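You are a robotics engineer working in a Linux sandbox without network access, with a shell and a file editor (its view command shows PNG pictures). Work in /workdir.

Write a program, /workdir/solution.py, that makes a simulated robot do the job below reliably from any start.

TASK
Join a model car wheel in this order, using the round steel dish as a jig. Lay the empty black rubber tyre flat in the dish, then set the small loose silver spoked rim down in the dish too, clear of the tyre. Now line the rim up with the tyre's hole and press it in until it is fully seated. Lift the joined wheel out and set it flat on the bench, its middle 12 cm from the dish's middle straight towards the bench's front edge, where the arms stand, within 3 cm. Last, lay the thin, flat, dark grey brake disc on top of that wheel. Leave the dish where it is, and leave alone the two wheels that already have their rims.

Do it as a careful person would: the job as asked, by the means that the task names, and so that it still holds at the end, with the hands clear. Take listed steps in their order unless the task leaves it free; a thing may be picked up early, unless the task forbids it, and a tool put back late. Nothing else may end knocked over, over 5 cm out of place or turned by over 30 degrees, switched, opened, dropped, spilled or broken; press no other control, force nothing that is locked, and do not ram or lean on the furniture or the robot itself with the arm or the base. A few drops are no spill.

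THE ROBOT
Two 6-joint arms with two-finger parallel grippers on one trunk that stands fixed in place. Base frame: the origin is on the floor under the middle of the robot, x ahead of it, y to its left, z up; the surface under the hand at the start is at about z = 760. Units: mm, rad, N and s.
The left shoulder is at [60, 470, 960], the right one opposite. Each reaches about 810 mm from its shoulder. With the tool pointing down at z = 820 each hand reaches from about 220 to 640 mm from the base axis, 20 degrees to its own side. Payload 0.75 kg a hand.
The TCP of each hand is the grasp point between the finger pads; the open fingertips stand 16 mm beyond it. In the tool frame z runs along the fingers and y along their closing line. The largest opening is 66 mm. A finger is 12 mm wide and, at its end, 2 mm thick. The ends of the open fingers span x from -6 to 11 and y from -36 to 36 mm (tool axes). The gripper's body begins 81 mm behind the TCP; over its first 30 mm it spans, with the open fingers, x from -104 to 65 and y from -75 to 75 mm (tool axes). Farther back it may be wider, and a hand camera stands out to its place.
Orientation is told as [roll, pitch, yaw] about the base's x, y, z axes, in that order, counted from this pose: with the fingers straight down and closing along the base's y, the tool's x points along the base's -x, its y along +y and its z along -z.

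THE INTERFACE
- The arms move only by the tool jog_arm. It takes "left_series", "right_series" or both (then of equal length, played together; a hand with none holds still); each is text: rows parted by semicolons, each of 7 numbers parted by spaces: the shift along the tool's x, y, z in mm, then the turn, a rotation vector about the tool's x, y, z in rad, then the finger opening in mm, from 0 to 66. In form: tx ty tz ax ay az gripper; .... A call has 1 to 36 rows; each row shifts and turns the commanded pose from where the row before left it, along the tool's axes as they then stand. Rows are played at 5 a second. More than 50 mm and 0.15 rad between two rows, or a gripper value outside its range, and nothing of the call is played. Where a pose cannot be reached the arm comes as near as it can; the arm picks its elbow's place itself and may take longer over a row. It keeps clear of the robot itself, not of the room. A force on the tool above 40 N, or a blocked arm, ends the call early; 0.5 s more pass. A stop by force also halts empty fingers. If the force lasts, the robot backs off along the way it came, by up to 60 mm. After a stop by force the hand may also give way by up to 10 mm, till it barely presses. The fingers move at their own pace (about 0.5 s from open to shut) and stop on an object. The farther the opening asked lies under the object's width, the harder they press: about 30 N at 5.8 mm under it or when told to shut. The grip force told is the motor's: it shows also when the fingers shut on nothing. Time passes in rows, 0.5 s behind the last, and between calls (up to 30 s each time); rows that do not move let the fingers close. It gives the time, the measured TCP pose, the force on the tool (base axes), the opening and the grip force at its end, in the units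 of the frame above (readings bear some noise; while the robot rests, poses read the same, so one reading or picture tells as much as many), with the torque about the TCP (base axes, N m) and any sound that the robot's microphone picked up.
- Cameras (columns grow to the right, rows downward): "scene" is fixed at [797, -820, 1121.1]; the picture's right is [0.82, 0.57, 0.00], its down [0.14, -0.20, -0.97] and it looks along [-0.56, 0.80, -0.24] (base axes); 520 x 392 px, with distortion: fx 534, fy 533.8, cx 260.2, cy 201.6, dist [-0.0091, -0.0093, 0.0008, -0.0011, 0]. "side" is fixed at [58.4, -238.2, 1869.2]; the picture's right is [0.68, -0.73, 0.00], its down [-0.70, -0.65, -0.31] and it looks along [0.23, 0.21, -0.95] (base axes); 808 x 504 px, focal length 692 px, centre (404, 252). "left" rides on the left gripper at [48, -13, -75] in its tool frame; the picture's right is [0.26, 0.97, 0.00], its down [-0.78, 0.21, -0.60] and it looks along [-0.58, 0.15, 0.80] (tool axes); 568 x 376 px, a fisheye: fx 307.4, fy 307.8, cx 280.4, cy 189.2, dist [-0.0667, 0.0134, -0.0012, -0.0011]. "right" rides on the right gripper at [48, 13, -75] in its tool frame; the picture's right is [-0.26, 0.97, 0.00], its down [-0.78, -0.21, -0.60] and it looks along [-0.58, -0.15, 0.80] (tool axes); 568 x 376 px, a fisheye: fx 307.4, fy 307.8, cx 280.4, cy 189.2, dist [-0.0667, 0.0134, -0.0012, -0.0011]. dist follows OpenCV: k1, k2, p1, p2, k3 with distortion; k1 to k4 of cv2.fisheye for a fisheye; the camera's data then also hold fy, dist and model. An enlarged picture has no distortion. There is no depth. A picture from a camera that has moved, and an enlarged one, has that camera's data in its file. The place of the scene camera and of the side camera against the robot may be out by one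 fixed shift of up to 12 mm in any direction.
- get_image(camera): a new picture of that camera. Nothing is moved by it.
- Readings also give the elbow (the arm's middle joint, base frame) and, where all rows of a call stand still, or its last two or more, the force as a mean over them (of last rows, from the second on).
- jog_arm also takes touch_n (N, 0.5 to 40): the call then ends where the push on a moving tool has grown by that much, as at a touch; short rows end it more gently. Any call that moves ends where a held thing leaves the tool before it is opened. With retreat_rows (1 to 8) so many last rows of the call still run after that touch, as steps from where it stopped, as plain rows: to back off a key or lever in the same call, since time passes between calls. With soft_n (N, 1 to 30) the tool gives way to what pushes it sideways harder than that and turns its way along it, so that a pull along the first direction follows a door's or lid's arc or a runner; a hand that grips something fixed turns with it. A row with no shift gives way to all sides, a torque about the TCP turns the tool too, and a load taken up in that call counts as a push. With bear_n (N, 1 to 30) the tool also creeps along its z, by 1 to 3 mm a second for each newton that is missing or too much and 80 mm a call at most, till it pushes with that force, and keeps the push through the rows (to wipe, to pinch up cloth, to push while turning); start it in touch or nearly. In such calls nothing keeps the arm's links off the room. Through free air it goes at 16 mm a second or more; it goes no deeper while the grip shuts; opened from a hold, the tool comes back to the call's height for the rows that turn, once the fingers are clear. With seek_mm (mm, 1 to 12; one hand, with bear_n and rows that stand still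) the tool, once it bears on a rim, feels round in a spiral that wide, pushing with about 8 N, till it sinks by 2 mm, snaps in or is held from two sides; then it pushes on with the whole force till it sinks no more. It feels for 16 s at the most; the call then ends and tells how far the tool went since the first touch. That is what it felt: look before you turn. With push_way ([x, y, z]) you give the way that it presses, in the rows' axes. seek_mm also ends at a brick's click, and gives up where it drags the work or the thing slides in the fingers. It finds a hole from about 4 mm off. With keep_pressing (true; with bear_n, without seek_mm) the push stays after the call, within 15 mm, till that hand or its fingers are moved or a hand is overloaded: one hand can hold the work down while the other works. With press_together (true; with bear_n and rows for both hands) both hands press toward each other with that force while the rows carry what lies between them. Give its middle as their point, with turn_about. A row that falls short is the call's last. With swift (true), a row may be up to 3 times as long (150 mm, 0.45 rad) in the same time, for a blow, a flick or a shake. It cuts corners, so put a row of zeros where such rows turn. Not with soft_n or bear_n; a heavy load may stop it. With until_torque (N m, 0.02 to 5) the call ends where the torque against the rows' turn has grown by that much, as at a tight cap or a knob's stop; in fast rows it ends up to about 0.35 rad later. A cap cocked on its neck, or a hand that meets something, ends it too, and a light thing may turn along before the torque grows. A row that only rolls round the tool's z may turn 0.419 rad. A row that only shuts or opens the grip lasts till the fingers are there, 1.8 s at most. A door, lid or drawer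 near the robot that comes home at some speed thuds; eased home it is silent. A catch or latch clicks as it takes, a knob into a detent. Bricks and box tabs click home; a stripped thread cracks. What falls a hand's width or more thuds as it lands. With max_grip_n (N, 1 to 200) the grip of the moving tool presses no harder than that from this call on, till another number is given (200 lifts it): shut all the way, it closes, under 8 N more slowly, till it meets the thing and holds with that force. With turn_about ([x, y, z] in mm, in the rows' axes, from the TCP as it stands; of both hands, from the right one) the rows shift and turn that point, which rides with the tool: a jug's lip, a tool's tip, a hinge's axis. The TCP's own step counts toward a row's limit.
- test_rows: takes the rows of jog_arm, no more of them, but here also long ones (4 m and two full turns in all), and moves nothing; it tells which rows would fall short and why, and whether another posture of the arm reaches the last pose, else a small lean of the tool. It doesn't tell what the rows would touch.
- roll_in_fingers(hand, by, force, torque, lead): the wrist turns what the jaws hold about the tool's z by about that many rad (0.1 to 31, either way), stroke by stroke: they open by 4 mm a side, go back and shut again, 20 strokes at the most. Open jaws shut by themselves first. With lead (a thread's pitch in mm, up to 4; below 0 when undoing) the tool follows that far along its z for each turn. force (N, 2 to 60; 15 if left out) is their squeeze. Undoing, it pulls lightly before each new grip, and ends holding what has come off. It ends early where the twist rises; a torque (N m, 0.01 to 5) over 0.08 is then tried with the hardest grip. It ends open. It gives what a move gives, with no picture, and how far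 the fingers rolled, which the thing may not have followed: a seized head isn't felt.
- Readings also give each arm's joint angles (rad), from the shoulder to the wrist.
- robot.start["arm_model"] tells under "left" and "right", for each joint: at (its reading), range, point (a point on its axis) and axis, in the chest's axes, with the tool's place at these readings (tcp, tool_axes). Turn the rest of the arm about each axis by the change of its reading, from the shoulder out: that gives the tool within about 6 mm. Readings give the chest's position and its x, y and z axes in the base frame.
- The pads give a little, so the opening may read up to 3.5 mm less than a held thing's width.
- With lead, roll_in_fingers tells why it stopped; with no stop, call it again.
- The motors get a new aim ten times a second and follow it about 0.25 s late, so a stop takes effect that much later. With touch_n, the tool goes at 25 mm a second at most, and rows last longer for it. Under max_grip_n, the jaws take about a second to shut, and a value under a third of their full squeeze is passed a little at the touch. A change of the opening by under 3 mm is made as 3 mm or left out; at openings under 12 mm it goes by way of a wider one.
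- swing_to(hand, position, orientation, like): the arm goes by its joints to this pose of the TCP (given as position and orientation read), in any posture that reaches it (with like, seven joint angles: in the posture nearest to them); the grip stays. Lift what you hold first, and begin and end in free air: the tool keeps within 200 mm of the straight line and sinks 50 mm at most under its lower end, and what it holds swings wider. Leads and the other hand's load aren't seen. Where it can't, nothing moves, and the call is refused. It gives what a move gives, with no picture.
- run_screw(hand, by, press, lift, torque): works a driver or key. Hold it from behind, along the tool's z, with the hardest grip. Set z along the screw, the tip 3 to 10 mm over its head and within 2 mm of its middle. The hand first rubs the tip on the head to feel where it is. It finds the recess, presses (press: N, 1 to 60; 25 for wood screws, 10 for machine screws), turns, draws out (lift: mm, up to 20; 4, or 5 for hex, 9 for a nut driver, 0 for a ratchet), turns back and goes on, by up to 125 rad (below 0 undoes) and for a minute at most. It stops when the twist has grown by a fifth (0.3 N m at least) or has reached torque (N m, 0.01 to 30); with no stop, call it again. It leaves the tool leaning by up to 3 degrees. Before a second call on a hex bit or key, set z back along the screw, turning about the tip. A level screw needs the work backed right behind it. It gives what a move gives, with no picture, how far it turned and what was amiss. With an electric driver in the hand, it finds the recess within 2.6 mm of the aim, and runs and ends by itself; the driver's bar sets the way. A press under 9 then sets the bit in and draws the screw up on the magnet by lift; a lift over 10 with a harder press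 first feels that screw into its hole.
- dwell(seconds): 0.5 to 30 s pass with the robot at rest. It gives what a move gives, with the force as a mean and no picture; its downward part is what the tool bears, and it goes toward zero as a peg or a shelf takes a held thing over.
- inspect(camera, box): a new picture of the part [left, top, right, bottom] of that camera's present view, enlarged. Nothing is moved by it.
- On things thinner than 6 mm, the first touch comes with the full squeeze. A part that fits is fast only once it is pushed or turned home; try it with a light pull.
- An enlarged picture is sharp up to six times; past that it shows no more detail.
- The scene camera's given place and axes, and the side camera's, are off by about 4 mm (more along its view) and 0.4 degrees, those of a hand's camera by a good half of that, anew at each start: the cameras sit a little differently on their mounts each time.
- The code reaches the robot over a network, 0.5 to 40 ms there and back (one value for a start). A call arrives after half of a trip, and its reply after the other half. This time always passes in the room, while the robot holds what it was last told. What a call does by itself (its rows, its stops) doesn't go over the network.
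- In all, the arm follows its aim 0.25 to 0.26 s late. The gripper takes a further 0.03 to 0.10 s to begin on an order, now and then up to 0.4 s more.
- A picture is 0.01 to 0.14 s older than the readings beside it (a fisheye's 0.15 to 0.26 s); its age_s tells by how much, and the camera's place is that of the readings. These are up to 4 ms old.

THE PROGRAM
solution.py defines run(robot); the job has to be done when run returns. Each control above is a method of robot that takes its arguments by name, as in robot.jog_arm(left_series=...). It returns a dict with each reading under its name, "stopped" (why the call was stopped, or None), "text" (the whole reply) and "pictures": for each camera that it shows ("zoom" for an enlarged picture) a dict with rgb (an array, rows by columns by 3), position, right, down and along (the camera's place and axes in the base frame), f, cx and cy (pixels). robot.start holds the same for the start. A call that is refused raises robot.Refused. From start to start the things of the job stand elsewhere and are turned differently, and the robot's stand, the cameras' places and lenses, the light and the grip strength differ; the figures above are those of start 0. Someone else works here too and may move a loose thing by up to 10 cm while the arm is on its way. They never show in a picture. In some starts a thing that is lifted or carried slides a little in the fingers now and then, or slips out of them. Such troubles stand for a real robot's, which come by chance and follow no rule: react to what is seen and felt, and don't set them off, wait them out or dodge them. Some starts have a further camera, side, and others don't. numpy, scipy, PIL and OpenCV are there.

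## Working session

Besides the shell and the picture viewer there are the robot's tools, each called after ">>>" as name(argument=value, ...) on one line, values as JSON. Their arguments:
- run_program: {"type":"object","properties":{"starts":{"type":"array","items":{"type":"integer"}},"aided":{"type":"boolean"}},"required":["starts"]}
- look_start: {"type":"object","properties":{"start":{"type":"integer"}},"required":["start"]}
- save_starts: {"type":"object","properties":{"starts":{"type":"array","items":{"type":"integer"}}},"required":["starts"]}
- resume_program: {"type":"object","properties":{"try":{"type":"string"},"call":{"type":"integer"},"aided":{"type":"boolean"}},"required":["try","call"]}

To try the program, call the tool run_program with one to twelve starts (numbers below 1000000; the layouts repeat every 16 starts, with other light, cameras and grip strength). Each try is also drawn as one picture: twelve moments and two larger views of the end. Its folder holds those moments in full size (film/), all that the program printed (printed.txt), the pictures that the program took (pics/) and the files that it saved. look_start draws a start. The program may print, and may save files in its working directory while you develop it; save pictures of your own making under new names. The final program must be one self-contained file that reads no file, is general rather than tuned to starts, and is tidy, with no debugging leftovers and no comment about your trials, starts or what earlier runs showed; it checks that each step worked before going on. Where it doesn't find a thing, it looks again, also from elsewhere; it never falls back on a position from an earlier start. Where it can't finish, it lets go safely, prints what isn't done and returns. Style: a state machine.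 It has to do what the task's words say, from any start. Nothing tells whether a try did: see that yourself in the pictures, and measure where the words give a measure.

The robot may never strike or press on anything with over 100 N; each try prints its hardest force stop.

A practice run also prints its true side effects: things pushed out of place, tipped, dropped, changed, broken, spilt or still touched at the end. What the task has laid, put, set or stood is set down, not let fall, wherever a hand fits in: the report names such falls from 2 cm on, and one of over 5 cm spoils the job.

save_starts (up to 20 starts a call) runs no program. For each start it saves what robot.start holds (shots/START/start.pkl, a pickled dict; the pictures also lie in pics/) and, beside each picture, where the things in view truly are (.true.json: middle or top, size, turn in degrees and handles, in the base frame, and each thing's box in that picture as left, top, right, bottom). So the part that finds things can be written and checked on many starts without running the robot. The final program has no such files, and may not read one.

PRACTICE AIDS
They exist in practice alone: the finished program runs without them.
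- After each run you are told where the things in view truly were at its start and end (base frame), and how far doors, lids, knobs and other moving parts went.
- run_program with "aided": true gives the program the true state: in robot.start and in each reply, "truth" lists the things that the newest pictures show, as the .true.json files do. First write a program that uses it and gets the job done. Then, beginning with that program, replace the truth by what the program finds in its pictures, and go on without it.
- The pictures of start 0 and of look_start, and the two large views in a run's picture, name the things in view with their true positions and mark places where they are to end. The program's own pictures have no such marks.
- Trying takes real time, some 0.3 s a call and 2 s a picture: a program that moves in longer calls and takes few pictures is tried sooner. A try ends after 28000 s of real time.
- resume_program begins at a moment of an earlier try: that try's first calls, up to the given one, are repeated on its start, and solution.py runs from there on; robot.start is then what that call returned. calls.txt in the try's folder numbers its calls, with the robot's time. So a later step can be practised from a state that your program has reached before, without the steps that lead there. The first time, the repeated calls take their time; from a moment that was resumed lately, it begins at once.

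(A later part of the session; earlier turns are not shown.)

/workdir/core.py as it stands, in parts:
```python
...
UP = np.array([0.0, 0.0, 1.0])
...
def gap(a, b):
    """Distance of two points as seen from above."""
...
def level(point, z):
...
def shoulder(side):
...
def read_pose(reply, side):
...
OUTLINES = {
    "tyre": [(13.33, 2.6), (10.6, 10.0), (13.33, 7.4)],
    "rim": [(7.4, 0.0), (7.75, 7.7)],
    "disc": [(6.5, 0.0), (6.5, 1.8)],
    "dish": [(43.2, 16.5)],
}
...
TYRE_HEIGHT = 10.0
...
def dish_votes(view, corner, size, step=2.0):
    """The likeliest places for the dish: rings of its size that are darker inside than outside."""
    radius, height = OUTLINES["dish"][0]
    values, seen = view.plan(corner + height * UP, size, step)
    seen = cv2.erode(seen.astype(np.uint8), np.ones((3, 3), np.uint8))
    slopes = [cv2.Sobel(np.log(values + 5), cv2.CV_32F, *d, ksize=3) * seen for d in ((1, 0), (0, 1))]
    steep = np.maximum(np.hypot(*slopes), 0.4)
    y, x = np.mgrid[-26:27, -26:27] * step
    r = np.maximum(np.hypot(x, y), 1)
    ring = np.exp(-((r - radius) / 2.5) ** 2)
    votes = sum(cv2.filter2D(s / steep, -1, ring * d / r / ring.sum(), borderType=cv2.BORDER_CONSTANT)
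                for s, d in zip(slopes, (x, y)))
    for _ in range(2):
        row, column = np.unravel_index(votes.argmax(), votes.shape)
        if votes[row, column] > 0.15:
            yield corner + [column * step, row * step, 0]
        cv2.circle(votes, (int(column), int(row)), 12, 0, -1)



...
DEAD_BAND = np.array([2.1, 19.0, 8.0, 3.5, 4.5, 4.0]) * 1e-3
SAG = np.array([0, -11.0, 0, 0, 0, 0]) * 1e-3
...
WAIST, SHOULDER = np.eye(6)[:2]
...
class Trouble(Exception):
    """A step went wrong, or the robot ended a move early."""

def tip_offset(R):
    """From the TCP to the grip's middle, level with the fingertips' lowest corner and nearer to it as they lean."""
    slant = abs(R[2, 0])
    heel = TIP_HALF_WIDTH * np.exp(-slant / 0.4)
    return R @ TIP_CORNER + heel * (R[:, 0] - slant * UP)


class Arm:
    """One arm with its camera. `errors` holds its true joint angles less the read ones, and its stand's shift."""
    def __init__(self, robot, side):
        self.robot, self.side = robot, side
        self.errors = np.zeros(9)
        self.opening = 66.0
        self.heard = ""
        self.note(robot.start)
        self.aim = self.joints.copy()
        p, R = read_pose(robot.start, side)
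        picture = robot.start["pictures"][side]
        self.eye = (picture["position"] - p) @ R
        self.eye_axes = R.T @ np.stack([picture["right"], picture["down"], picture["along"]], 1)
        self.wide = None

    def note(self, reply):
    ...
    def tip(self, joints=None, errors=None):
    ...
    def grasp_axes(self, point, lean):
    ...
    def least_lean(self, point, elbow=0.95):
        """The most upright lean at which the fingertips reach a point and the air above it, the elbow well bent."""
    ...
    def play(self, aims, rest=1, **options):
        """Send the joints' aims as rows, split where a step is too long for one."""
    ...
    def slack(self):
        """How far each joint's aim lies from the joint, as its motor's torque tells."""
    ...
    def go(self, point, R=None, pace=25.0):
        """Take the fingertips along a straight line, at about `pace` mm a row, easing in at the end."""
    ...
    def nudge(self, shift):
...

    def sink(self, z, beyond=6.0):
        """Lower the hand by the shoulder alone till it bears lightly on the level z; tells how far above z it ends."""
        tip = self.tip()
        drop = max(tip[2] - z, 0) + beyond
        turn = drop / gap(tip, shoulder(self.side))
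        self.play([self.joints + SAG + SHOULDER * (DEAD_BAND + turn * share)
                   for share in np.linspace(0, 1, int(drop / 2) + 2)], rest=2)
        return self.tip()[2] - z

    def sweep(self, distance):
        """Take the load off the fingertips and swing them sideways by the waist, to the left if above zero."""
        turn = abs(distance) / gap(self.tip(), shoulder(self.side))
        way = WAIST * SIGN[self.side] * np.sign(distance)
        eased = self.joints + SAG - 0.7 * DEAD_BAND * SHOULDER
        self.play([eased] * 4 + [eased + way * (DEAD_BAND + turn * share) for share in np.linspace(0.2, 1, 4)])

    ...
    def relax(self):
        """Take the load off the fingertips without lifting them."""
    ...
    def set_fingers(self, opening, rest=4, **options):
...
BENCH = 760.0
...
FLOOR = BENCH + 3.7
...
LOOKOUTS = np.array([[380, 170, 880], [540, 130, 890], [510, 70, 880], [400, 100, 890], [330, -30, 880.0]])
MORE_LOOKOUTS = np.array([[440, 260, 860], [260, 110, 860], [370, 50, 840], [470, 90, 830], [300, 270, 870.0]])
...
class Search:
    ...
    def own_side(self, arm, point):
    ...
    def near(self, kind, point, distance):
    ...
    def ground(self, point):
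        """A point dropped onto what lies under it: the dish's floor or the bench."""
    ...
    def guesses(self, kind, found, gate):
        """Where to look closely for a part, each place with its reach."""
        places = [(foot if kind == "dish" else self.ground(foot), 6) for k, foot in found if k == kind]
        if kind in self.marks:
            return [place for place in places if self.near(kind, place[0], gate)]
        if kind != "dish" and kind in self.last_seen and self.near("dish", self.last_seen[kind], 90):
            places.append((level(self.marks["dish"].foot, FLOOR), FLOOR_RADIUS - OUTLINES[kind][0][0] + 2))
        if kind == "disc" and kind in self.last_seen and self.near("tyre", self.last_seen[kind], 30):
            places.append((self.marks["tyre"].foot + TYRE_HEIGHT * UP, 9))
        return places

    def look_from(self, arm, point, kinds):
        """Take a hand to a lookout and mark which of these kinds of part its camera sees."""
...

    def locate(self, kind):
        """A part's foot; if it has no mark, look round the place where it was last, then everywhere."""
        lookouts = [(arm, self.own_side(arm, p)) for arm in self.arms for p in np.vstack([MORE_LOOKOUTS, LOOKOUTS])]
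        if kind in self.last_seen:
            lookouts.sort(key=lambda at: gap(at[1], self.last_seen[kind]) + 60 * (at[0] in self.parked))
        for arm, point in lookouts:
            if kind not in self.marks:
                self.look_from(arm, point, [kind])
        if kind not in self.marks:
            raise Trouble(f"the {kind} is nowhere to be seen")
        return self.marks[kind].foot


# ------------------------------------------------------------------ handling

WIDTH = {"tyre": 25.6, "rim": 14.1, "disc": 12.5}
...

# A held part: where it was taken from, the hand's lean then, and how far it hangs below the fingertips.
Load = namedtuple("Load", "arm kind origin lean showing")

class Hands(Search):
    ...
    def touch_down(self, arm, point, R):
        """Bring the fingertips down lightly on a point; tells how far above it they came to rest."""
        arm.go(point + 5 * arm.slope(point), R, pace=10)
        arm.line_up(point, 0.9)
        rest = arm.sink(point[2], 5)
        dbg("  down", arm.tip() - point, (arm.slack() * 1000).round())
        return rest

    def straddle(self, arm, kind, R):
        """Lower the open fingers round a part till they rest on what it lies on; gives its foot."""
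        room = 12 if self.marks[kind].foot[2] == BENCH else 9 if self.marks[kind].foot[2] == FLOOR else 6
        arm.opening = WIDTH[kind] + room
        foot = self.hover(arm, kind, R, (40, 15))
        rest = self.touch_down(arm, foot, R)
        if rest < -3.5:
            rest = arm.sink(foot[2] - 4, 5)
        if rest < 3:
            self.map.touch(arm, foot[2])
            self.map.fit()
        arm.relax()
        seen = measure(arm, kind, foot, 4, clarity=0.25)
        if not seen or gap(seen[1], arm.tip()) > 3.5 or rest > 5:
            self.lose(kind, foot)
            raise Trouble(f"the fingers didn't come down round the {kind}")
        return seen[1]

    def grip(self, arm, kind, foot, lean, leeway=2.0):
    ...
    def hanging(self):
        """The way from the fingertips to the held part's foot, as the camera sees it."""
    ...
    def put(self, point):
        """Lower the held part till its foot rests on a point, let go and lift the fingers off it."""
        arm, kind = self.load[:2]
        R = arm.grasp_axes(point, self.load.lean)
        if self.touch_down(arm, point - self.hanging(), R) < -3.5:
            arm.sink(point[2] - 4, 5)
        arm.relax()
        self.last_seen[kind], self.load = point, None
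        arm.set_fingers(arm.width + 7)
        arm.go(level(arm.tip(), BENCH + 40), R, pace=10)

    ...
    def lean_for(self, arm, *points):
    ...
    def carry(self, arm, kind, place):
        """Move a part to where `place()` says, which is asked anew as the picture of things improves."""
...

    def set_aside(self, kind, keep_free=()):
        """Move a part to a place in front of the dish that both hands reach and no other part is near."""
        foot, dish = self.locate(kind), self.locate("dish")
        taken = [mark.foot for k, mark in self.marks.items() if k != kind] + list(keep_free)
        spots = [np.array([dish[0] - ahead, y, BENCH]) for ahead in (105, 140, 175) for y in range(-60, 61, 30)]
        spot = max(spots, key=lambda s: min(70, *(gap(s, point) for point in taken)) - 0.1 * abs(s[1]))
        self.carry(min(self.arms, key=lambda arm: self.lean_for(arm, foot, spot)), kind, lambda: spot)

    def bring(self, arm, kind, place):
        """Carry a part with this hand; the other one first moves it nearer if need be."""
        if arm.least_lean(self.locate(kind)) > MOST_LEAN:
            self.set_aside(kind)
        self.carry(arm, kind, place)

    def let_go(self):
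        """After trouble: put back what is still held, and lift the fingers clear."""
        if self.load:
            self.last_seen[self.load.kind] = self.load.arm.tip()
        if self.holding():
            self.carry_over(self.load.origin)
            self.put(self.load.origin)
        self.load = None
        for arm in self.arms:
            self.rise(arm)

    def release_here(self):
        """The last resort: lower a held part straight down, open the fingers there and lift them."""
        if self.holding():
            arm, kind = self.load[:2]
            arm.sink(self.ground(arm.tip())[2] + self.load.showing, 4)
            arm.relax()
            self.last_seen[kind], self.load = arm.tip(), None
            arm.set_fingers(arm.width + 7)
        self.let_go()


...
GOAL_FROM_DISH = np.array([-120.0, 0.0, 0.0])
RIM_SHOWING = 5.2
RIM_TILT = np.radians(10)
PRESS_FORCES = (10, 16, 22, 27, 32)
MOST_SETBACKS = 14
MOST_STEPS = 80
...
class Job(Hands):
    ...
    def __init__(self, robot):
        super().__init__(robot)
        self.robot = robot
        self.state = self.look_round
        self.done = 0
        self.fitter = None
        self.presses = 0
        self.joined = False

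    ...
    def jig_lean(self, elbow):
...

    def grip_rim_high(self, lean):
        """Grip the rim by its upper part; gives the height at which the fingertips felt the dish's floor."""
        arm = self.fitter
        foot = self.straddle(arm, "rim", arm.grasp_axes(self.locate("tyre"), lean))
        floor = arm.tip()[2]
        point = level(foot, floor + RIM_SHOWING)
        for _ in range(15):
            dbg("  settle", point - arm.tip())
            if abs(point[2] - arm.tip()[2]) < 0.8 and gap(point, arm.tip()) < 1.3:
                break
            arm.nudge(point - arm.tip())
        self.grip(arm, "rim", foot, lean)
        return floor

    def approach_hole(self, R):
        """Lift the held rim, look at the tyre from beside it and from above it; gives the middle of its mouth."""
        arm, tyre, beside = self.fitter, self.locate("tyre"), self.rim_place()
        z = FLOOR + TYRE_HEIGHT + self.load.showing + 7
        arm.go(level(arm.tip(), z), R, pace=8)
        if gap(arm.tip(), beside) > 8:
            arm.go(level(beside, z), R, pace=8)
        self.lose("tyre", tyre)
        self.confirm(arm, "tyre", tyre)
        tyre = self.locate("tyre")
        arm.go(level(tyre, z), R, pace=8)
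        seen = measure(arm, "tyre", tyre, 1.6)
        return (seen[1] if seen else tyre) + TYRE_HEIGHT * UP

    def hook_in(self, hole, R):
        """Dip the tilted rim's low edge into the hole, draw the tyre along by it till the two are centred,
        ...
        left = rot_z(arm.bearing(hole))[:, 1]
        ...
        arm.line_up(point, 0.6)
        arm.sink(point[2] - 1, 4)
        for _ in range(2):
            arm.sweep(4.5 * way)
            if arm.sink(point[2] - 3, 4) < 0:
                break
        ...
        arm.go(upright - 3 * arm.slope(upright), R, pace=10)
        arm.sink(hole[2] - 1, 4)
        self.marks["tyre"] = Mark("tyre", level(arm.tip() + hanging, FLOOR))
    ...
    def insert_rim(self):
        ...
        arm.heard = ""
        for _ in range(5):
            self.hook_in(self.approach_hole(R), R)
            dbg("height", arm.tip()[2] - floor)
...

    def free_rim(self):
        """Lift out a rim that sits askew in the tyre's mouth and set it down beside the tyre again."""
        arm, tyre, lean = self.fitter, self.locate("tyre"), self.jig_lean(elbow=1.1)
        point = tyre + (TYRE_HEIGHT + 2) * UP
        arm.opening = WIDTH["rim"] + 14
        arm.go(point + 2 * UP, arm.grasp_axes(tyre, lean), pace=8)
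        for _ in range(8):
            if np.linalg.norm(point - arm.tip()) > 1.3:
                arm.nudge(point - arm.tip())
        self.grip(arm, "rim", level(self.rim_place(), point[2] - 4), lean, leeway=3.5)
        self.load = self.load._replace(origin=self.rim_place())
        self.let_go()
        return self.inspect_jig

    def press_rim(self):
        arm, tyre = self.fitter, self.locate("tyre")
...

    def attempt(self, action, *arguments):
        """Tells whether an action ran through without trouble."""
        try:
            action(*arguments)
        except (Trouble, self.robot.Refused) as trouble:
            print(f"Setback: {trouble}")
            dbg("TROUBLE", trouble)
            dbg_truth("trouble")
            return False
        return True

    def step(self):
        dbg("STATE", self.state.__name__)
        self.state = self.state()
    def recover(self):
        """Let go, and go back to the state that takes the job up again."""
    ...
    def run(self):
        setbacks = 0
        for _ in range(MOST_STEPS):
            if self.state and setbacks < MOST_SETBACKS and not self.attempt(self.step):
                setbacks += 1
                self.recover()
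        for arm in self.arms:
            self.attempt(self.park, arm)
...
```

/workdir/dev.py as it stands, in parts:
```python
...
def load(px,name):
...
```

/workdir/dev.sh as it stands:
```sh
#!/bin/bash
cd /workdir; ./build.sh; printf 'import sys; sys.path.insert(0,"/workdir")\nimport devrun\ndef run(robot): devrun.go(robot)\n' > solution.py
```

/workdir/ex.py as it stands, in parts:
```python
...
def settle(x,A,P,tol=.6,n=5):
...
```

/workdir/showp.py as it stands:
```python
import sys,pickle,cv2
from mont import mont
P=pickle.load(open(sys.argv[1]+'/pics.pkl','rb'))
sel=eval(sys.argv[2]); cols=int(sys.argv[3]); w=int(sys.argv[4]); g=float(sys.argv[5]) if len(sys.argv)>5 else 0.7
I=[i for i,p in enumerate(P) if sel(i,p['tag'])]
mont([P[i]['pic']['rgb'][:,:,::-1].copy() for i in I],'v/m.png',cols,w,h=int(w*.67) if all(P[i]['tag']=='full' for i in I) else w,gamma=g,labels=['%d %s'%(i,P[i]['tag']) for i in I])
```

```bash
cd /workdir && python3 summ.py 020 | grep -v nowhere | cut -c1-220; sed -n '/STATE set_rim/,/nowhere/p' runs/020_start17/log.txt | grep -v '\] look ' | cut -c1-190 | head -90
```

```text
== 8 fitter left h ['9.22'] press ['10s', '16s']  disc rim-tyre [0 0 0] disc-tyre [2 0 6] tyre-dish [-118 -2 -3] dish [463 25 768] tilt (0 0 0) final [1.5 0.2 10.0] [1.2 -1.7 0.0]
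     [153] TROUBLE the disc isn't where it was | lay_disc
== 17 fitter right h ['14.66', '11.84', '11.77', '11.79', '11.71'] press []  trouble rim-tyre [-13 -24 2] disc-tyre [-53 -79 -7] tyre-dish [2 0 1] dish [487 -78 768] tilt (21 0 0) 
     [172] TROUBLE the rim doesn't find the hole | insert_rim
== 20 fitter right h ['9.34'] press ['10', '16']  disc rim-tyre [0 0 0] disc-tyre [-1 2 6] tyre-dish [-120 1 -3] dish [474 -17 768] tilt (0 0 0) final [-0.5 2.2 10.0] [-0.5 1.6 0.0]
== 22 fitter right h ['9.26'] press ['10', '16s']  disc rim-tyre [0 0 0] disc-tyre [2 1 6] tyre-dish [-120 -1 -3] dish [481 -67 768] tilt (0 0 0) final [1.8 1.2 10.0] [-0.7 0.1 0.0]
== 24 fitter left h ['9.37'] press ['10', '16s', '22s']  disc rim-tyre [0 0 0] disc-tyre [0 0 6] tyre-dish [-118 -1 -3] dish [462 26 768] tilt (0 0 0) final [0.5 0.5 10.0] [1.0 -0.1 0.0]
     [154] TROUBLE the disc isn't where it was | lay_disc
== 27 fitter right h ['9.28'] press ['10s', '16s']  disc rim-tyre [0 0 0] disc-tyre [1 1 6] tyre-dish [-120 1 -3] dish [543 -18 768] tilt (0 0 0) final [1.8 1.5 10.0] [-0.1 1.0 0.0]
     [120] TROUBLE the fingers missed the rim | insert_rim
[66] STATE set_rim
[66] carry rim right [389.2 93.7 760.0] [480.0 -92.2 763.7] 27.00
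[68]    measure rim [0.1 -0.2 0.0] 0.83
[70]    measure rim [-0.5 -0.1 0.0] 0.89
[74]   down [-0.9 0.5 -0.2] [-1.0 25.0 7.0 2.0 -3.0 3.0]
[76]    measure rim [-0.2 -0.4 0.0] 0.86
[77]   grip rim 14.30
[81]    measure dish [-1.3 -0.8 0.0] 0.68 0.68
[82]    measure rim [-0.2 -0.5 0.0] 0.79
[86]   down [-0.1 0.5 -0.6] [-0.0 27.0 10.0 4.0 -3.0 9.0]
[90]    measure rim [0.6 1.5 0.0] 0.90
[90]   truth set rim-tyre [-11.0 -22.0 -1.0] disc-tyre [-60.0 -96.0 -7.0] tyre-dish [6.0 11.0 1.0] dish [490.0 -72.0 768.0] tilt (0 0 0)
[90] STATE insert_rim
[92]    measure rim [0.2 0.1 0.0] 0.86
[94]    measure rim [0.4 0.1 0.0] 0.45
[96]   down [0.6 -1.0 -0.8] [1.0 33.0 -1.0 -1.0 3.0 -1.0]
[98]    measure rim [0.3 0.3 0.0] 0.43
[98]   settle [-0.8 1.1 5.2]
[99]   settle [1.6 2.1 4.8]
[100]   settle [0.8 1.1 3.8]
[101]   settle [0.3 -0.4 -0.7]
[102]   grip rim 14.00
[104]    measure band [-0.9 -0.5 0.0] 0.65
[106]    measure band [-0.4 0.3 0.0] 0.27
[107]    measure rim [-0.7 -1.4 0.0] 0.35
[107] hook -1.00 7.78 [-0.7 -1.4 -7.8]
[116] height 14.66
[119]    measure band [-5.9 4.0 0.0] 0.08
[119]    measure tyre [-7.6 4.8 0.0] 0.88 1.00
[121]    measure band [0.1 0.1 0.0] 0.13
[121]    measure tyre [-0.8 -0.7 0.0] 0.40 0.56
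[122]    measure rim [-0.7 -1.4 0.0] 0.39
[122] hook -1.00 7.78 [-0.7 -1.4 -7.8]
[129] height 11.84
[132]    measure band [-3.2 -2.8 0.0] 0.61
[134]    measure band [1.0 1.6 0.0] 0.09
[134]    measure tyre [0.2 0.1 0.0] 0.38 0.59
[135]    measure rim [-1.3 -1.4 0.0] 0.83
[135] hook -1.00 7.78 [-1.3 -1.4 -7.8]
[145] height 11.77
[148]    measure band [-2.1 -4.1 0.0] 0.65
[150]    measure band [0.2 -0.0 0.0] 0.16
[150]    measure tyre [0.6 0.5 0.0] 0.46 0.63
[151]    measure rim [-1.3 -1.3 0.0] 0.84
[151] hook 1.00 7.78 [-1.3 -1.3 -7.8]
[160] height 11.79
[163]    measure band [-1.9 -1.1 0.0] 0.64
[165]    measure band [1.2 0.4 0.0] 0.09
[165]    measure tyre [-0.8 -0.8 0.0] 0.41 0.56
[166]    measure rim [-1.3 -1.4 0.0] 0.84
[166] hook -1.00 7.78 [-1.3 -1.4 -7.8]
[172] height 11.71
[172] TROUBLE the rim doesn't find the hole
[172]   truth trouble rim-tyre [0.0 0.0 6.0] disc-tyre [-53.0 -82.0 -7.0] tyre-dish [3.0 4.0 1.0] dish [486.0 -79.0 768.0] tilt (28 0 0)
[175]    measure rim [-1.2 -1.2 0.0] 0.80
[177]   down [2.4 2.4 6.2] [-1.0 38.0 2.0 -4.0 3.0 -6.0]
[180] STATE inspect_jig
[182]    measure band [0.2 -4.3 0.0] 0.50
[183]    measure rim [-2.2 -2.2 0.0] 0.84
[184] STATE free_rim
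[190]   grip rim 14.00
[193]    measure rim [-1.4 -1.8 0.0] 0.78
[197]   down [0.7 0.4 0.8] [2.0 30.0 8.0 -0.0 -4.0 -0.0]
[201] STATE inspect_jig
[203]    measure band [0.2 0.2 0.0] 0.76
[204]    measure rim [2.5 -2.0 0.0] 0.08
[205] STATE lay_tyre
[209]    measure rim [-3.3 6.1 0.0] 0.10
[210]    measure rim [-6.2 6.1 0.0] 0.17
[211]    measure rim [-3.0 3.9 0.0] 0.15
[212]    measure rim [-4.6 1.2 0.0] 0.03
[213]    measure rim [6.1 -4.2 0.0] 0.17
[214]    measure rim [-2.8 -5.2 0.0] 0.20
[215]    measure rim [10.0 -14.1 0.0] 0.18
[218]    measure rim [3.4 -3.7 0.0] 0.08
[219]    measure rim [6.3 -4.8 0.0] 0.10
[220]    measure rim [-1.7 4.5 0.0] 0.15
[221]    measure rim [-14.7 -20.6 0.0] 0.17
[224]    measure rim [-3.1 -5.9 0.0] 0.14
[225]    measure rim [3.1 3.5 0.0] 0.14
[226]    measure rim [1.6 -0.9 0.0] 0.20
[227]    measure rim [-1.6 2.3 0.0] 0.19
[228]    measure rim [-1.0 5.1 0.0] 0.18
[229]    measure rim [1.9 -4.1 0.0] 0.22
[230]    measure rim [-13.0 -1.1 0.0] 0.20
[233]    measure rim [-2.7 -5.1 0.0] 0.08
[234]    measure rim [-0.4 4.3 0.0] 0.15
[235]    measure rim [-4.5 -4.5 0.0] 0.07
[236]    measure rim [12.4 -1.6 0.0] 0.16
[239]    measure rim [-0.7 3.0 0.0] 0.12
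```

```bash
cd /workdir && cat > tr.py <<'EOF'
import pickle,sys,numpy as np
from core import *
np.set_printoptions(precision=1,suppress=True,linewidth=200)
d,a,b=sys.argv[1],int(sys.argv[2]),int(sys.argv[3])
for e in pickle.load(open('runs/%s/log.pkl'%d,'rb')):
    if a<=e['n']<=b:
        T=e['truth']; c=lambda k:np.array(T[k]['centre'])
        if e['name']=='jog_arm':
            s='left' if 'left_series' in e['kw'] else 'right'; r=e['r']; p,R=read_pose(r,s)
            print(e['n'],'tip',p+tip_offset(R),'F',r[s+'_force'],'w',r[s+'_grip_width'],'rows',e['kw'][s+'_series'].count(';')+1,'| rim',c('rim'),T['rim'].get('tilt'),'tyre',c('tyre')[:2],T['tyre'].get('tilt'),'dish',c('dish')[:2],r.get('heard') or '')
        else: print(e['n'],e['name'],'| rim',c('rim'),T['rim'].get('tilt'),'tyre',c('tyre')[:2],T['tyre'].get('tilt'),'dish',c('dish')[:2])
EOF
python3 tr.py 020_start17 94 122; python3 showp.py runs/020_start17 "lambda i,t: int(t.split()[0]) in (92,94,98,104,106,107,119,122,135,183,193,204)" 4 300 0.7
```

```text
94 inspect | rim [485. -83. 768.] 0 tyre [496. -61.] 0 dish [490. -72.]
95 tip [485.8 -79.6 773.3] F [-14.9, -12.6, 3.8] w 24.1 rows 5 | rim [485. -83. 768.] 0 tyre [496. -61.] 0 dish [490. -72.] 
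96 tip [485.2 -80.8 767.4] F [-13.0, -11.5, 7.9] w 24.1 rows 9 | rim [485. -83. 768.] 0 tyre [496. -61.] 0 dish [490. -72.] 
97 tip [485.7 -80.6 767.9] F [7.5, 6.7, -2.0] w 24.1 rows 3 | rim [485. -83. 768.] 0 tyre [496. -61.] 0 dish [490. -72.] 
98 inspect | rim [485. -83. 768.] 0 tyre [496. -61.] 0 dish [490. -72.]
99 tip [483.1 -81.6 768.2] F [-5.5, -5.7, -6.0] w 24.1 rows 2 | rim [484. -83. 768.] 0 tyre [496. -62.] 0 dish [489. -72.] 
100 tip [484.  -80.5 769.2] F [4.4, 3.3, -8.2] w 24.1 rows 2 | rim [484. -83. 768.] 0 tyre [496. -62.] 0 dish [489. -72.] 
101 tip [484.5 -79.1 773.8] F [10.1, 8.0, -7.9] w 24.1 rows 2 | rim [484. -83. 768.] 0 tyre [496. -62.] 0 dish [489. -72.] 
102 tip [485.3 -78.2 775.8] F [16.2, 13.2, 0.4] w 14.0 rows 4 | rim [485. -82. 770.] 0 tyre [496. -62.] 0 dish [489. -72.] 
103 tip [483.7 -79.2 789.4] F [-1.8, -0.6, -9.1] w 14.0 rows 6 | rim [483. -83. 784.] 0 tyre [496. -62.] 0 dish [489. -72.] 
104 inspect | rim [483. -83. 784.] 0 tyre [496. -62.] 0 dish [489. -72.]
105 tip [492.9 -61.2 791.7] F [-13.8, -13.7, 3.2] w 14.0 rows 8 | rim [493. -66. 786.] 0 tyre [496. -62.] 0 dish [489. -72.] 
106 inspect | rim [493. -66. 786.] 0 tyre [496. -62.] 0 dish [489. -72.]
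107 inspect | rim [493. -66. 786.] 0 tyre [496. -62.] 0 dish [489. -72.]
108 tip [498.1 -55.  794.3] F [-19.4, -13.9, 2.2] w 14.0 rows 6 | rim [496. -58. 788.] 10 tyre [496. -62.] 0 dish [489. -72.] 
109 tip [498.4 -55.8 794.7] F [-9.2, -6.1, -0.5] w 14.0 rows 2 | rim [497. -59. 789.] 10 tyre [496. -62.] 0 dish [489. -72.] 
110 tip [497.6 -56.7 785.9] F [2.8, 1.4, 5.1] w 14.0 rows 10 | rim [496. -60. 780.] 10 tyre [496. -62.] 0 dish [489. -72.] 
111 tip [500.9 -60.4 786.7] F [-2.5, -0.6, -3.4] w 14.0 rows 9 | rim [499. -64. 781.] 10 tyre [496. -62.] 0 dish [489. -72.] 
112 tip [500.1 -60.5 784.6] F [-19.1, -14.5, 4.9] w 14.0 rows 7 | rim [498. -64. 779.] 10 tyre [496. -62.] 3 dish [489. -73.] 
113 tip [504.1 -64.1 785.5] F [20.2, 15.4, -4.7] w 14.0 rows 9 | rim [502. -67. 779.] 11 tyre [496. -62.] 0 dish [489. -73.] 
114 tip [504.4 -64.  784.7] F [-2.7, -2.5, 5.4] w 14.0 rows 6 | rim [502. -67. 779.] 11 tyre [495. -62.] 2 dish [489. -73.] 
115 tip [503.2 -62.7 783.6] F [11.5, 8.0, -4.2] w 14.0 rows 6 | rim [503. -67. 778.] 1 tyre [496. -62.] 5 dish [489. -73.] 
116 tip [504.2 -61.7 783. ] F [-16.2, -13.2, 8.3] w 14.0 rows 9 | rim [504. -66. 778.] 1 tyre [497. -62.] 4 dish [490. -72.] 
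117 tip [505.2 -61.7 791. ] F [4.3, 3.2, -9.0] w 14.0 rows 5 | rim [505. -66. 785.] 1 tyre [496. -62.] 0 dish [490. -72.] 
118 tip [489.9 -86.3 792.2] F [19.0, 15.8, -5.9] w 14.0 rows 9 | rim [489. -90. 786.] 1 tyre [496. -62.] 0 dish [490. -72.] 
119 inspect | rim [489. -90. 786.] 1 tyre [496. -62.] 0 dish [490. -72.]
120 tip [495.7 -57.9 794.5] F [-18.2, -17.6, 1.5] w 14.0 rows 8 | rim [496. -63. 789.] 1 tyre [496. -62.] 0 dish [490. -72.] 
121 inspect | rim [496. -63. 789.] 1 tyre [496. -62.] 0 dish [490. -72.]
122 inspect | rim [496. -63. 789.] 1 tyre [496. -62.] 0 dish [490. -72.]
```

View /workdir/v/m.png

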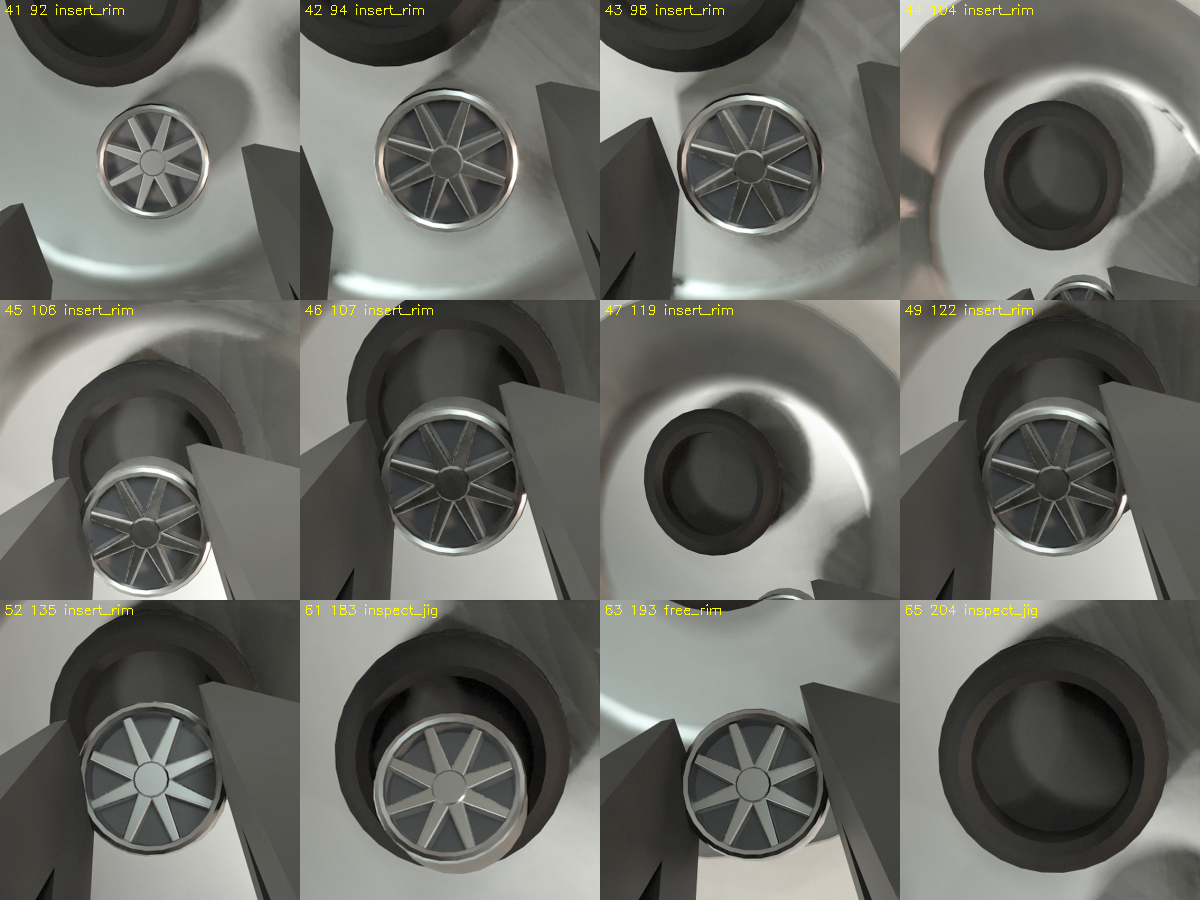

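```bash
cd /workdir && cat > t_fr.py <<'EOF'
import pickle,glob,numpy as np
from core import *
np.set_printoptions(precision=1,suppress=True,linewidth=200)
def calls(d):
    last={}
    for e in pickle.load(open(d+'/log.pkl','rb')):
        if e['name']!='jog_arm': continue
        s='left' if 'left_series' in e['kw'] else 'right'
        A=Arm.__new__(Arm); A.side=s; A.heard=''; A.errors=np.zeros(9); A.note(e['r'])
        if s in last: yield e,s,A,A.joints-last[s]
        last[s]=A.joints
if __name__=='__main__':
  for d in sorted(glob.glob('runs/0[12][790]_start*')):
    if int(d[5:8])<17: continue
    out={}
    for e,s,A,dq in calls(d):
        if e['n']>200: break
        if e['tag'] in('lay_tyre','set_rim','insert_rim','set_wheel') and A.tip()[2]>773 and A.tip()[0]>440 and e['kw'][s+'_series'].count(';')>=4 and (e['tag']!='insert_rim' or A.tip()[2]>790 or A.width>20):
            if abs(dq[1])>0.01: out.setdefault((s,'down' if dq[1]>0 else 'up'),[]).append(A.slack()[1]*1000)
    print(d[5:],{k:np.array(v)[:7] for k,v in sorted(out.items())})
EOF
python3 t_fr.py; python3 - <<'EOF'
from t_fr import *
for e,s,A,dq in calls('runs/020_start17'):
    if 95<=e['n']<=116: print(e['n'],dq*1000,A.slack()*1000,e['r']['time'])
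EOF
```

```text
017_start0 {('left', 'down'): array([20. , 20.3, 18.5, 19.5, 23.2, 20.4, 20.1]), ('left', 'up'): array([-21.6, -21.7, -21.7, -24.1, -21.9, -24.3])}
017_start13 {('right', 'down'): array([19.4, 16.7, 18.6, 15.7, 17.8]), ('right', 'up'): array([-20.6, -22.8, -21.6, -22.2, -21.6])}
017_start2 {('right', 'down'): array([21.2, 19.7, 17.7, 19.2, 16.8, 18.3, 20.8]), ('right', 'up'): array([-20.8, -23.9, -21.2, -20.5, -20.6])}
017_start3 {('right', 'down'): array([18.6, 22. , 18. , 17.1, 18.9, 20.5, 20.6]), ('right', 'up'): array([-23.9, -19.4, -19.3, -22. , -21.9, -23.1])}
017_start5 {('left', 'down'): array([21.1, 19.9, 16.8, 20.4, 20.8, 17.4, 19.2]), ('left', 'up'): array([-17.4, -21.1, -23.5, -21.2, -21.4, -24.7])}
017_start7 {('right', 'down'): array([17.3, 18.7, 15. , 18.5, 19.8]), ('right', 'up'): array([-23.5, -19.8, -16.9, -21. , -21.6, -24.7])}
019_start10 {('left', 'down'): array([19.2, 18.1, 20.1, 16.9, 18. ]), ('left', 'up'): array([-21.3, -21.3, -19.1, -17.4, -23.1])}
019_start12 {('right', 'down'): array([17.5, 18.6, 17.5, 18.3, 18.6, 19.1]), ('right', 'up'): array([-20.2, -18.2, -18.2, -24.3, -17.1, -21.7])}
019_start14 {('right', 'down'): array([15.7, 16.4, 16.4, 16.9, 17.9]), ('right', 'up'): array([-18.8, -16.1, -14.9, -20.5])}
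019_start15 {('left', 'down'): array([16.6, 14.4, 16.9, 17.3, 21.4]), ('left', 'up'): array([-19.4, -18.8, -17.1, -19.9])}
019_start8 {('left', 'down'): array([17.4, 17.9, 19.3, 19.3, 17.8, 22.8, 18.6]), ('left', 'up'): array([-21.5, -20. , -18.9, -21.9, -19.2, -25.3])}
019_start9 {('left', 'down'): array([18.9, 20.2, 18.2, 18.3, 20.2]), ('left', 'up'): array([-23.7, -21. , -19.4, -24.5, -21.6])}
020_start17 {('right', 'down'): array([20.8, 17.4, 17.9, 17.2, 17.5, 17.4, 19.1]), ('right', 'up'): array([-22.4, -19.8, -21.7, -21.7, -21.6, -18. , -20.9])}
020_start20 {('right', 'down'): array([17.2, 18. , 15.4, 17.9, 18.4, 19.3, 20.3]), ('right', 'up'): array([-19.3, -22.7, -22.5, -22.7, -23.9])}
020_start22 {('right', 'down'): array([18.5, 20.9, 16.9, 18.1, 19.7]), ('right', 'up'): array([-21.4, -18.3, -19.2, -19.5, -18.3, -24.6])}
020_start24 {('left', 'down'): array([22.6, 19.2, 18. , 20.5, 18.5]), ('left', 'up'): array([-22.4, -24.1, -22.2, -24.1, -22.6])}
020_start27 {('left', 'down'): array([18.2]), ('right', 'down'): array([19.7, 19.9, 21.9, 15.2, 21.8, 23.9, 20.4]), ('right', 'up'): array([-23.7, -22.8, -21.2, -20.4, -22.4, -22.7, -22. ])}
020_start8 {('left', 'down'): array([17.9, 18.1, 21.3, 21.1, 16.5]), ('left', 'up'): array([-20.5, -24.4, -20.8, -24.5])}
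95 [ -1.5  22.5  -4.7  -3.4 -19.2   5.5] [ -0.4  17.4 -10.7  -0.8  -3.2  -0.5] 116.1
96 [ 0.1  9.7  1.6 -2.7 -5.1  1.9] [ 1.4 32.9 -0.8 -0.8  2.7 -0.5] 118.4
97 [-0.3 -0.4 -0.8 -0.  -0.3 -0.1] [-1.4 -4.6  3.7  3.1 -3.9  5.2] 119.8
99 [ 1.4 -0.  -4.3 -2.2 19.9  4.8] [  3.  -11.5 -12.2  -3.1   3.2  -3.3] 120.8
100 [ 1.4 -1.4 -0.2 -2.8 -5.1  4.2] [  1.3 -23.1  -7.9  -5.7  -2.7  -7.4] 121.8
101 [ 1.5 -7.7 -0.6 -0.4  1.5  1.3] [  2.  -20.9   0.   -3.6   1.4  -4.6] 122.7
102 [ 0.5 -3.3  0.2 -0.7 -3.2  0.1] [ 1.6  1.6 15.4  1.5 -2.7  1.1] 124.2
103 [ -0.4 -23.   -8.4  -2.1  41.8   3.6] [ -2.5 -21.6 -11.9   4.2   3.3   6.1] 125.9
105 [  15.    57.5 -118.7  -12.8   51.4   27.6] [ 4.  19.1 -7.6 -4.  -1.4 -3.2] 128.1
108 [ -63.2   37.8  -58.4  226.4   49.4 -150.3] [-3.5 17.8 -9.8  4.2  1.   8.1] 130.0
109 [-0.1  0.1 -3.  -5.7  4.4  8. ] [-2.2  7.3 -5.1 -2.2  3.2 -2.7] 130.9
110 [-0.3 15.1 -0.1  1.2 -6.1  3.8] [ 1.7 19.4  8.2 -1.  -3.4 -2.4] 133.4
111 [-8.7 -0.6 -1.5  0.5  4.6  5. ] [-4.  -6.1 -5.9  3.9 -0.2  5.4] 135.7
112 [ 0.2  4.2 -1.7  0.6  2.8  3.3] [ 0.6 26.7 -5.5 -2.1  3.2 -2.7] 137.7
113 [-9.6 -0.3 -1.7  2.9  0.6  2.8] [ -1.8 -16.9   7.4   4.2  -3.5   4.7] 140.0
114 [ 0.2  0.9  1.9  0.2 -5.9  3.7] [ 0.3 21.6  4.6  5.1 -3.3  8.6] 141.7
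115 [  66.6  -26.    35.2 -218.   -60.8  107. ] [  4.9 -10.9   3.7  -3.2   0.9   1.1] 143.5
116 [ 0.5  5.2 -8.3 -2.2  2.3  5.4] [-2.  36.3 -0.1  2.3  0.5  3.8] 145.8
```

```bash
cd /workdir && sed -n '/STATE insert_rim/,/TROUBLE/p' runs/020_start27/log.txt | head -30 | cut -c1-150; python3 tr.py 020_start27 103 121 | grep tip | cut -c1-130; grep -A5 'STATE press_rim' runs/020_start20/log.txt | cut -c1-170; grep -h '\] hook' runs/0{17,19,20}_start*/log.txt | awk '{printf "%s ", $4}'
```

```text
[108] STATE insert_rim
[110]    measure rim [-0.3 0.3 0.0] 0.91
[112]    measure rim [-0.1 0.1 0.0] 0.88
[114]   down [1.3 0.5 -0.1] [-4.0 22.0 2.0 5.0 -4.0 14.0]
[116]    measure rim [0.4 0.4 0.0] 0.88
[116]   settle [-2.1 -0.5 5.2]
[117]   settle [1.4 1.5 6.8]
[118]   settle [0.2 0.5 0.1]
[119]   grip rim 8.10
[120] TROUBLE the fingers missed the rim
[151] STATE insert_rim
[153]    measure rim [-0.1 0.2 0.0] 0.92
[155]    measure rim [-0.3 -0.1 0.0] 0.88
[158]   down [0.7 0.8 0.1] [1.0 28.0 3.0 5.0 1.0 9.0]
[160]    measure rim [-0.0 0.5 0.0] 0.89
[160]   settle [-0.9 -0.6 5.2]
[161]   settle [0.6 1.0 3.7]
[162]   settle [0.6 0.1 -0.2]
[163]   grip rim 13.90
[165]    measure band [0.1 0.3 0.0] 0.66
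[167]    measure band [-0.0 -0.4 0.0] 0.26
[168]    measure rim [-0.0 0.1 0.0] 0.85
[168] hook -1.00 6.02 [-0.0 0.1 -6.0]
[174] height 9.28
[177]   truth released rim-tyre [0.0 0.0 1.0] disc-tyre [-207.0 -109.0 -7.0] tyre-dish [5.0 14.0 1.0] dish [544.0 -17.0 768.0] tilt (0 0 0)
[177] STATE inspect_jig
[179]    measure band [1.2 -0.3 0.0] 0.77
[180]    measure rim [-0.1 0.2 0.0] 0.91
[180] STATE press_rim
[184]   down [1.7 0.4 0.5] [0.0 21.0 -3.0 -3.0 4.0 -4.0]
103 tip [536.3 -24.6 775.1] F [13.7, 11.2, -4.0] w 14.0 rows 2 | rim [534. -21. 775.] 1 tyre [545.   0.] 0 dish [538. -13.] 
104 tip [535.5 -25.5 768. ] F [-17.3, -13.7, 5.8] w 14.0 rows 9 | rim [533. -22. 768.] 1 tyre [545.   0.] 0 dish [538. -13.] 
105 tip [535.5 -25.5 768.1] F [10.4, 8.2, -4.1] w 14.0 rows 3 | rim [533. -22. 768.] 1 tyre [545.   0.] 0 dish [538. -13.] 
106 tip [536.  -25.5 768. ] F [19.6, 14.6, -3.5] w 21.1 rows 4 | rim [534. -23. 768.] 0 tyre [547.  -1.] 0 dish [540. -14.] 
107 tip [536.2 -26.1 801.3] F [16.0, 11.3, -7.3] w 21.1 rows 9 | rim [533. -24. 768.] 0 tyre [545.  -2.] 0 dish [539. -15.] 
109 tip [536.7 -30.8 805.1] F [16.7, 14.5, -6.4] w 24.1 rows 6 | rim [533. -24. 768.] 0 tyre [545.  -2.] 0 dish [539. -15.] 
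111 tip [536.6 -31.4 784.2] F [-1.1, -3.3, 5.8] w 24.1 rows 5 | rim [533. -24. 768.] 0 tyre [545.  -2.] 0 dish [539. -15.] 
113 tip [539.9 -28.7 777.2] F [-13.6, -11.9, 6.6] w 24.1 rows 5 | rim [533. -24. 768.] 0 tyre [545.  -2.] 0 dish [539. -15.] 
114 tip [538.8 -29.6 768.4] F [-5.6, -3.7, 6.0] w 24.1 rows 10 | rim [533. -24. 768.] 0 tyre [546.  -2.] 0 dish [539. -15.] 
115 tip [539.9 -29.1 770.5] F [-10.1, -7.1, -0.6] w 24.1 rows 3 | rim [533. -24. 768.] 0 tyre [546.  -2.] 0 dish [539. -15.] 
117 tip [536.3 -31.  769. ] F [4.3, 4.2, -8.4] w 24.1 rows 2 | rim [533. -24. 768.] 0 tyre [546.  -2.] 0 dish [539. -15.] 
118 tip [537.6 -29.8 775.7] F [1.1, 0.0, -8.4] w 24.1 rows 2 | rim [533. -24. 768.] 0 tyre [546.  -2.] 0 dish [539. -15.] 
119 tip [538.  -29.7 777.2] F [0.1, -0.4, -7.8] w 8.1 rows 4 | rim [536. -19. 768.] 0 tyre [546.  -1.] 0 dish [539. -15.] 
120 tip [537.9 -28.8 778.3] F [4.8, 4.3, -8.2] w 21.1 rows 4 | rim [536. -19. 768.] 0 tyre [546.  -1.] 0 dish [539. -15.] 
121 tip [537.7 -29.7 807. ] F [0.7, 1.4, -8.2] w 21.1 rows 8 | rim [536. -19. 768.] 0 tyre [546.  -1.] 0 dish [539. -15.] 
[112] STATE press_rim
[117]   down [-1.1 -0.7 -0.0] [2.0 21.0 -0.0 0.0 0.0 1.0]
[118] press 10 (7.10 6.30 10.10) [-1.5 -1.0 9.0] 
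[119] press 16 (8.10 8.60 16.30) [-1.7 -1.3 8.4] 
[122]   truth pressed rim-tyre [0.0 0.0 0.0] disc-tyre [-134.0 -191.0 -7.0] tyre-dish [7.0 8.0 1.0] dish [474.0 -17.0 768.0] tilt (0 0 0)
[122] STATE set_wheel
6.52 6.21 7.63 7.63 6.56 6.69 5.51 6.34 4.83 5.90 6.47 5.53 6.39 7.78 7.78 7.78 7.78 7.78 6.32 6.04 6.00 6.02 7.38 
```

```bash
cd /workdir && python3 - <<'EOF'
p='src/c_arm.py'; s=open(p).read()
old=s[s.index('    def sink(self'):s.index('    def sweep(self')]
new='''    def sink(self, z):
        """Lower the hand by the shoulder alone, past the level z and on till it follows no more.

        Tells how far above z the fingertips have landed.
        """
        tip = self.tip()
        start = self.joints + SAG + SHOULDER * DEAD_BAND
        per_mm = SHOULDER / gap(tip, shoulder(self.side))
        drop = max(tip[2] - z, 0) + 2.5
        self.play([start + per_mm * part for part in np.linspace(0, drop, int(drop / 2) + 2)], rest=2)
        for more in (2.5, 5, 7.5, 10):
            height = self.tip()[2]
            self.play([start + per_mm * (drop + more)], rest=2)
            dbg("    sink", height - z, self.tip()[2] - z, self.slack()[1] * 1000)
            if height - self.tip()[2] < 0.7:
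                break
        self.landing = self.joints
        return self.tip()[2] - z

'''
s=s.replace(old,new)
s=s.replace('''        self.aim = self.joints.copy()
''','''        self.aim = self.landing = self.joints
''')
s=s.replace('''def tip_offset(R):''','''class Missing(Trouble):
    """A part was looked for everywhere in vain."""


def tip_offset(R):''')
open(p,'w').write(s)

p='src/e_find.py'; s=open(p).read()
old=s[s.index('    def locate(self'):]
new='''    def locate(self, kind):
        """A part's foot; if it has no mark, look round the place where it was last, then everywhere."""
        lookouts = [(arm, self.own_side(arm, p)) for arm in self.arms for p in np.vstack([MORE_LOOKOUTS, LOOKOUTS])]
        if kind in self.last_seen and kind not in self.marks:
            last = self.last_seen[kind]
            lookouts.sort(key=lambda at: gap(at[1], last) + 60 * (at[0] in self.parked))
            above = level(last, BENCH + 65)
            lookouts[2:2] = [(arm, above) for arm in self.arms if arm.least_lean(above, 0.8) < 0.7]
        for arm, point in lookouts:
            if kind not in self.marks:
                self.look_from(arm, point, [kind])
        if kind not in self.marks:
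            raise Missing(f"the {kind} is nowhere to be seen")
        return self.marks[kind].foot
'''
s=s.replace(old,new)
s=s.replace('FLOOR_RADIUS - OUTLINES[kind][0][0] + 2))','FLOOR_RADIUS - OUTLINES[kind][0][0] + 8))')
open(p,'w').write(s)

p='src/f_hands.py'; s=open(p).read()
s=s.replace('arm.sink(point[2], 5)','arm.sink(point[2])')
s=s.replace('''        if rest < -3.5:
            rest = arm.sink(foot[2] - 4, 5)
''','')
s=s.replace('''        if self.touch_down(arm, point - self.hanging(), R) < -3.5:
            arm.sink(point[2] - 4, 5)
''','''        self.touch_down(arm, point - self.hanging(), R)
''')
s=s.replace('arm.sink(self.ground(arm.tip())[2] + self.load.showing, 4)','arm.sink(self.ground(arm.tip())[2] + self.load.showing)')
old=s[s.index('    def set_aside(self'):s.index('    def bring(self')]
new='''    def free_spot(self, kind, keep_free=()):
        """A place on the bench in front of the dish that both hands reach and no other part is near."""
        dish = self.locate("dish")
        taken = [mark.foot for k, mark in self.marks.items() if k != kind] + list(keep_free)
        spots = [np.array([dish[0] - ahead, y, BENCH]) for ahead in (105, 140, 175) for y in range(-60, 61, 30)]
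        return max(spots, key=lambda s: min(70, *(gap(s, point) for point in taken)) - 0.1 * abs(s[1]))

    def set_aside(self, kind, keep_free=()):
        foot, spot = self.locate(kind), self.free_spot(kind, keep_free)
        self.carry(min(self.arms, key=lambda arm: self.lean_for(arm, foot, spot)), kind, lambda: spot)

'''
s=s.replace(old,new)
s=s.replace("# A held part: where it was taken from,","# A held part: where it goes in case of trouble,").replace('"arm kind origin lean showing"','"arm kind refuge lean showing"').replace('load.origin','load.refuge')
s=s.replace("the hand's lean then, and","the hand's lean, and")
s=s.replace('''"""After trouble: put back what is still held''','''"""After trouble: set down what is still held''')
open(p,'w').write(s)

p='src/g_job.py'; s=open(p).read()
s=s.replace('RIM_SHOWING = 5.2','RIM_SHOWING = 4.6')
old=s[s.index('    def grip_rim_high(self'):s.index('    def approach_hole')]
new='''    def settle(self, point):
        """Bring the fingertips to rest at a point in the air."""
        arm = self.fitter
        for _ in range(15):
            miss = point - arm.tip()
            dbg("  settle", miss)
            if abs(miss[2]) < 0.9 and gap(point, arm.tip()) < 1.4:
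                break
            arm.nudge(miss)
        arm.relax()

    def grip_rim_high(self, lean):
        """Grip the rim by its upper part; gives the height at which the fingertips felt the dish's floor."""
        arm, refuge = self.fitter, self.free_spot("rim")
        foot = self.straddle(arm, "rim", arm.grasp_axes(self.locate("tyre"), lean))
        floor = arm.tip(arm.landing)[2]
        for _ in range(3):
            self.settle(level(foot, floor + RIM_SHOWING))
            self.grip(arm, "rim", foot, lean)
            showing = RIM_SHOWING + arm.sink(floor + RIM_SHOWING)
            dbg("  showing", showing, self.load.showing)
            arm.relax()
            if abs(showing - RIM_SHOWING) < 1.7:
                self.load = self.load._replace(refuge=refuge, showing=showing)
                return floor
            self.load, foot = None, level(arm.tip(), FLOOR)
            arm.set_fingers(WIDTH["rim"] + 9)
        raise Trouble("the fingers don't hold the rim by its upper part")

'''
s=s.replace(old,new)
s=s.replace('arm.sink(point[2] - 1, 4)','arm.sink(point[2])').replace('if arm.sink(point[2] - 3, 4) < 0:','if arm.sink(point[2] - 2) < -1:').replace('arm.sink(hole[2] - 1, 4)','arm.sink(hole[2])')
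s=s.replace('''        for _ in range(5):
            self.hook_in''','''        for _ in range(2):
            self.hook_in''')
old=s[s.index('    def free_rim(self'):s.index('    def press_rim')]
new='''    def free_rim(self):
        """Lift out a rim that sits askew in the tyre's mouth and set it down on the bench."""
        arm, tyre, lean = self.fitter, self.locate("tyre"), self.jig_lean(elbow=1.1)
        point, refuge = tyre + (TYRE_HEIGHT + 1.5) * UP, self.free_spot("rim")
        arm.opening = WIDTH["rim"] + 14
        arm.go(point + 2 * UP, arm.grasp_axes(tyre, lean), pace=8)
        self.settle(point)
        self.grip(arm, "rim", point - 4 * UP, lean, leeway=3.5)
        self.load = self.load._replace(refuge=refuge)
        self.let_go()
        return self.inspect_jig

'''
s=s.replace(old,new)
old=s[s.index('    def attempt(self'):s.index('    def step(self')]
new='''    def attempt(self, action, *arguments):
        """Tells whether an action ran through without trouble."""
        try:
            action(*arguments)
        except (Trouble, self.robot.Refused) as trouble:
            print(f"Setback: {trouble}")
            dbg("TROUBLE", trouble)
            dbg_truth("trouble")
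            self.patience -= 6 if isinstance(trouble, Missing) else 1
            return False
        return True

'''
s=s.replace(old,new)
s=s.replace('''        setbacks = 0
        for _ in range(MOST_STEPS):
            if self.state and setbacks < MOST_SETBACKS and not self.attempt(self.step):
                setbacks += 1
                self.recover()
''','''        for _ in range(MOST_STEPS):
            if self.state and self.patience > 0 and not self.attempt(self.step):
                self.recover()
''')
s=s.replace('MOST_SETBACKS = 14','MOST_SETBACKS = 18').replace('''        self.done = 0
        self.fitter = None''','''        self.patience = MOST_SETBACKS
        self.done = 0
        self.fitter = None''')
open(p,'w').write(s)
EOF
./dev.sh; python3 -c "import core"; grep -n "sink(" core.py
```

```text
632:    def sink(self, z):
971:        rest = arm.sink(point[2])
1088:            arm.sink(self.ground(arm.tip())[2] + self.load.showing)
1164:            showing = RIM_SHOWING + arm.sink(floor + RIM_SHOWING)
1199:        arm.sink(point[2])
1202:            if arm.sink(point[2] - 2) < -1:
1206:        arm.sink(hole[2])
```

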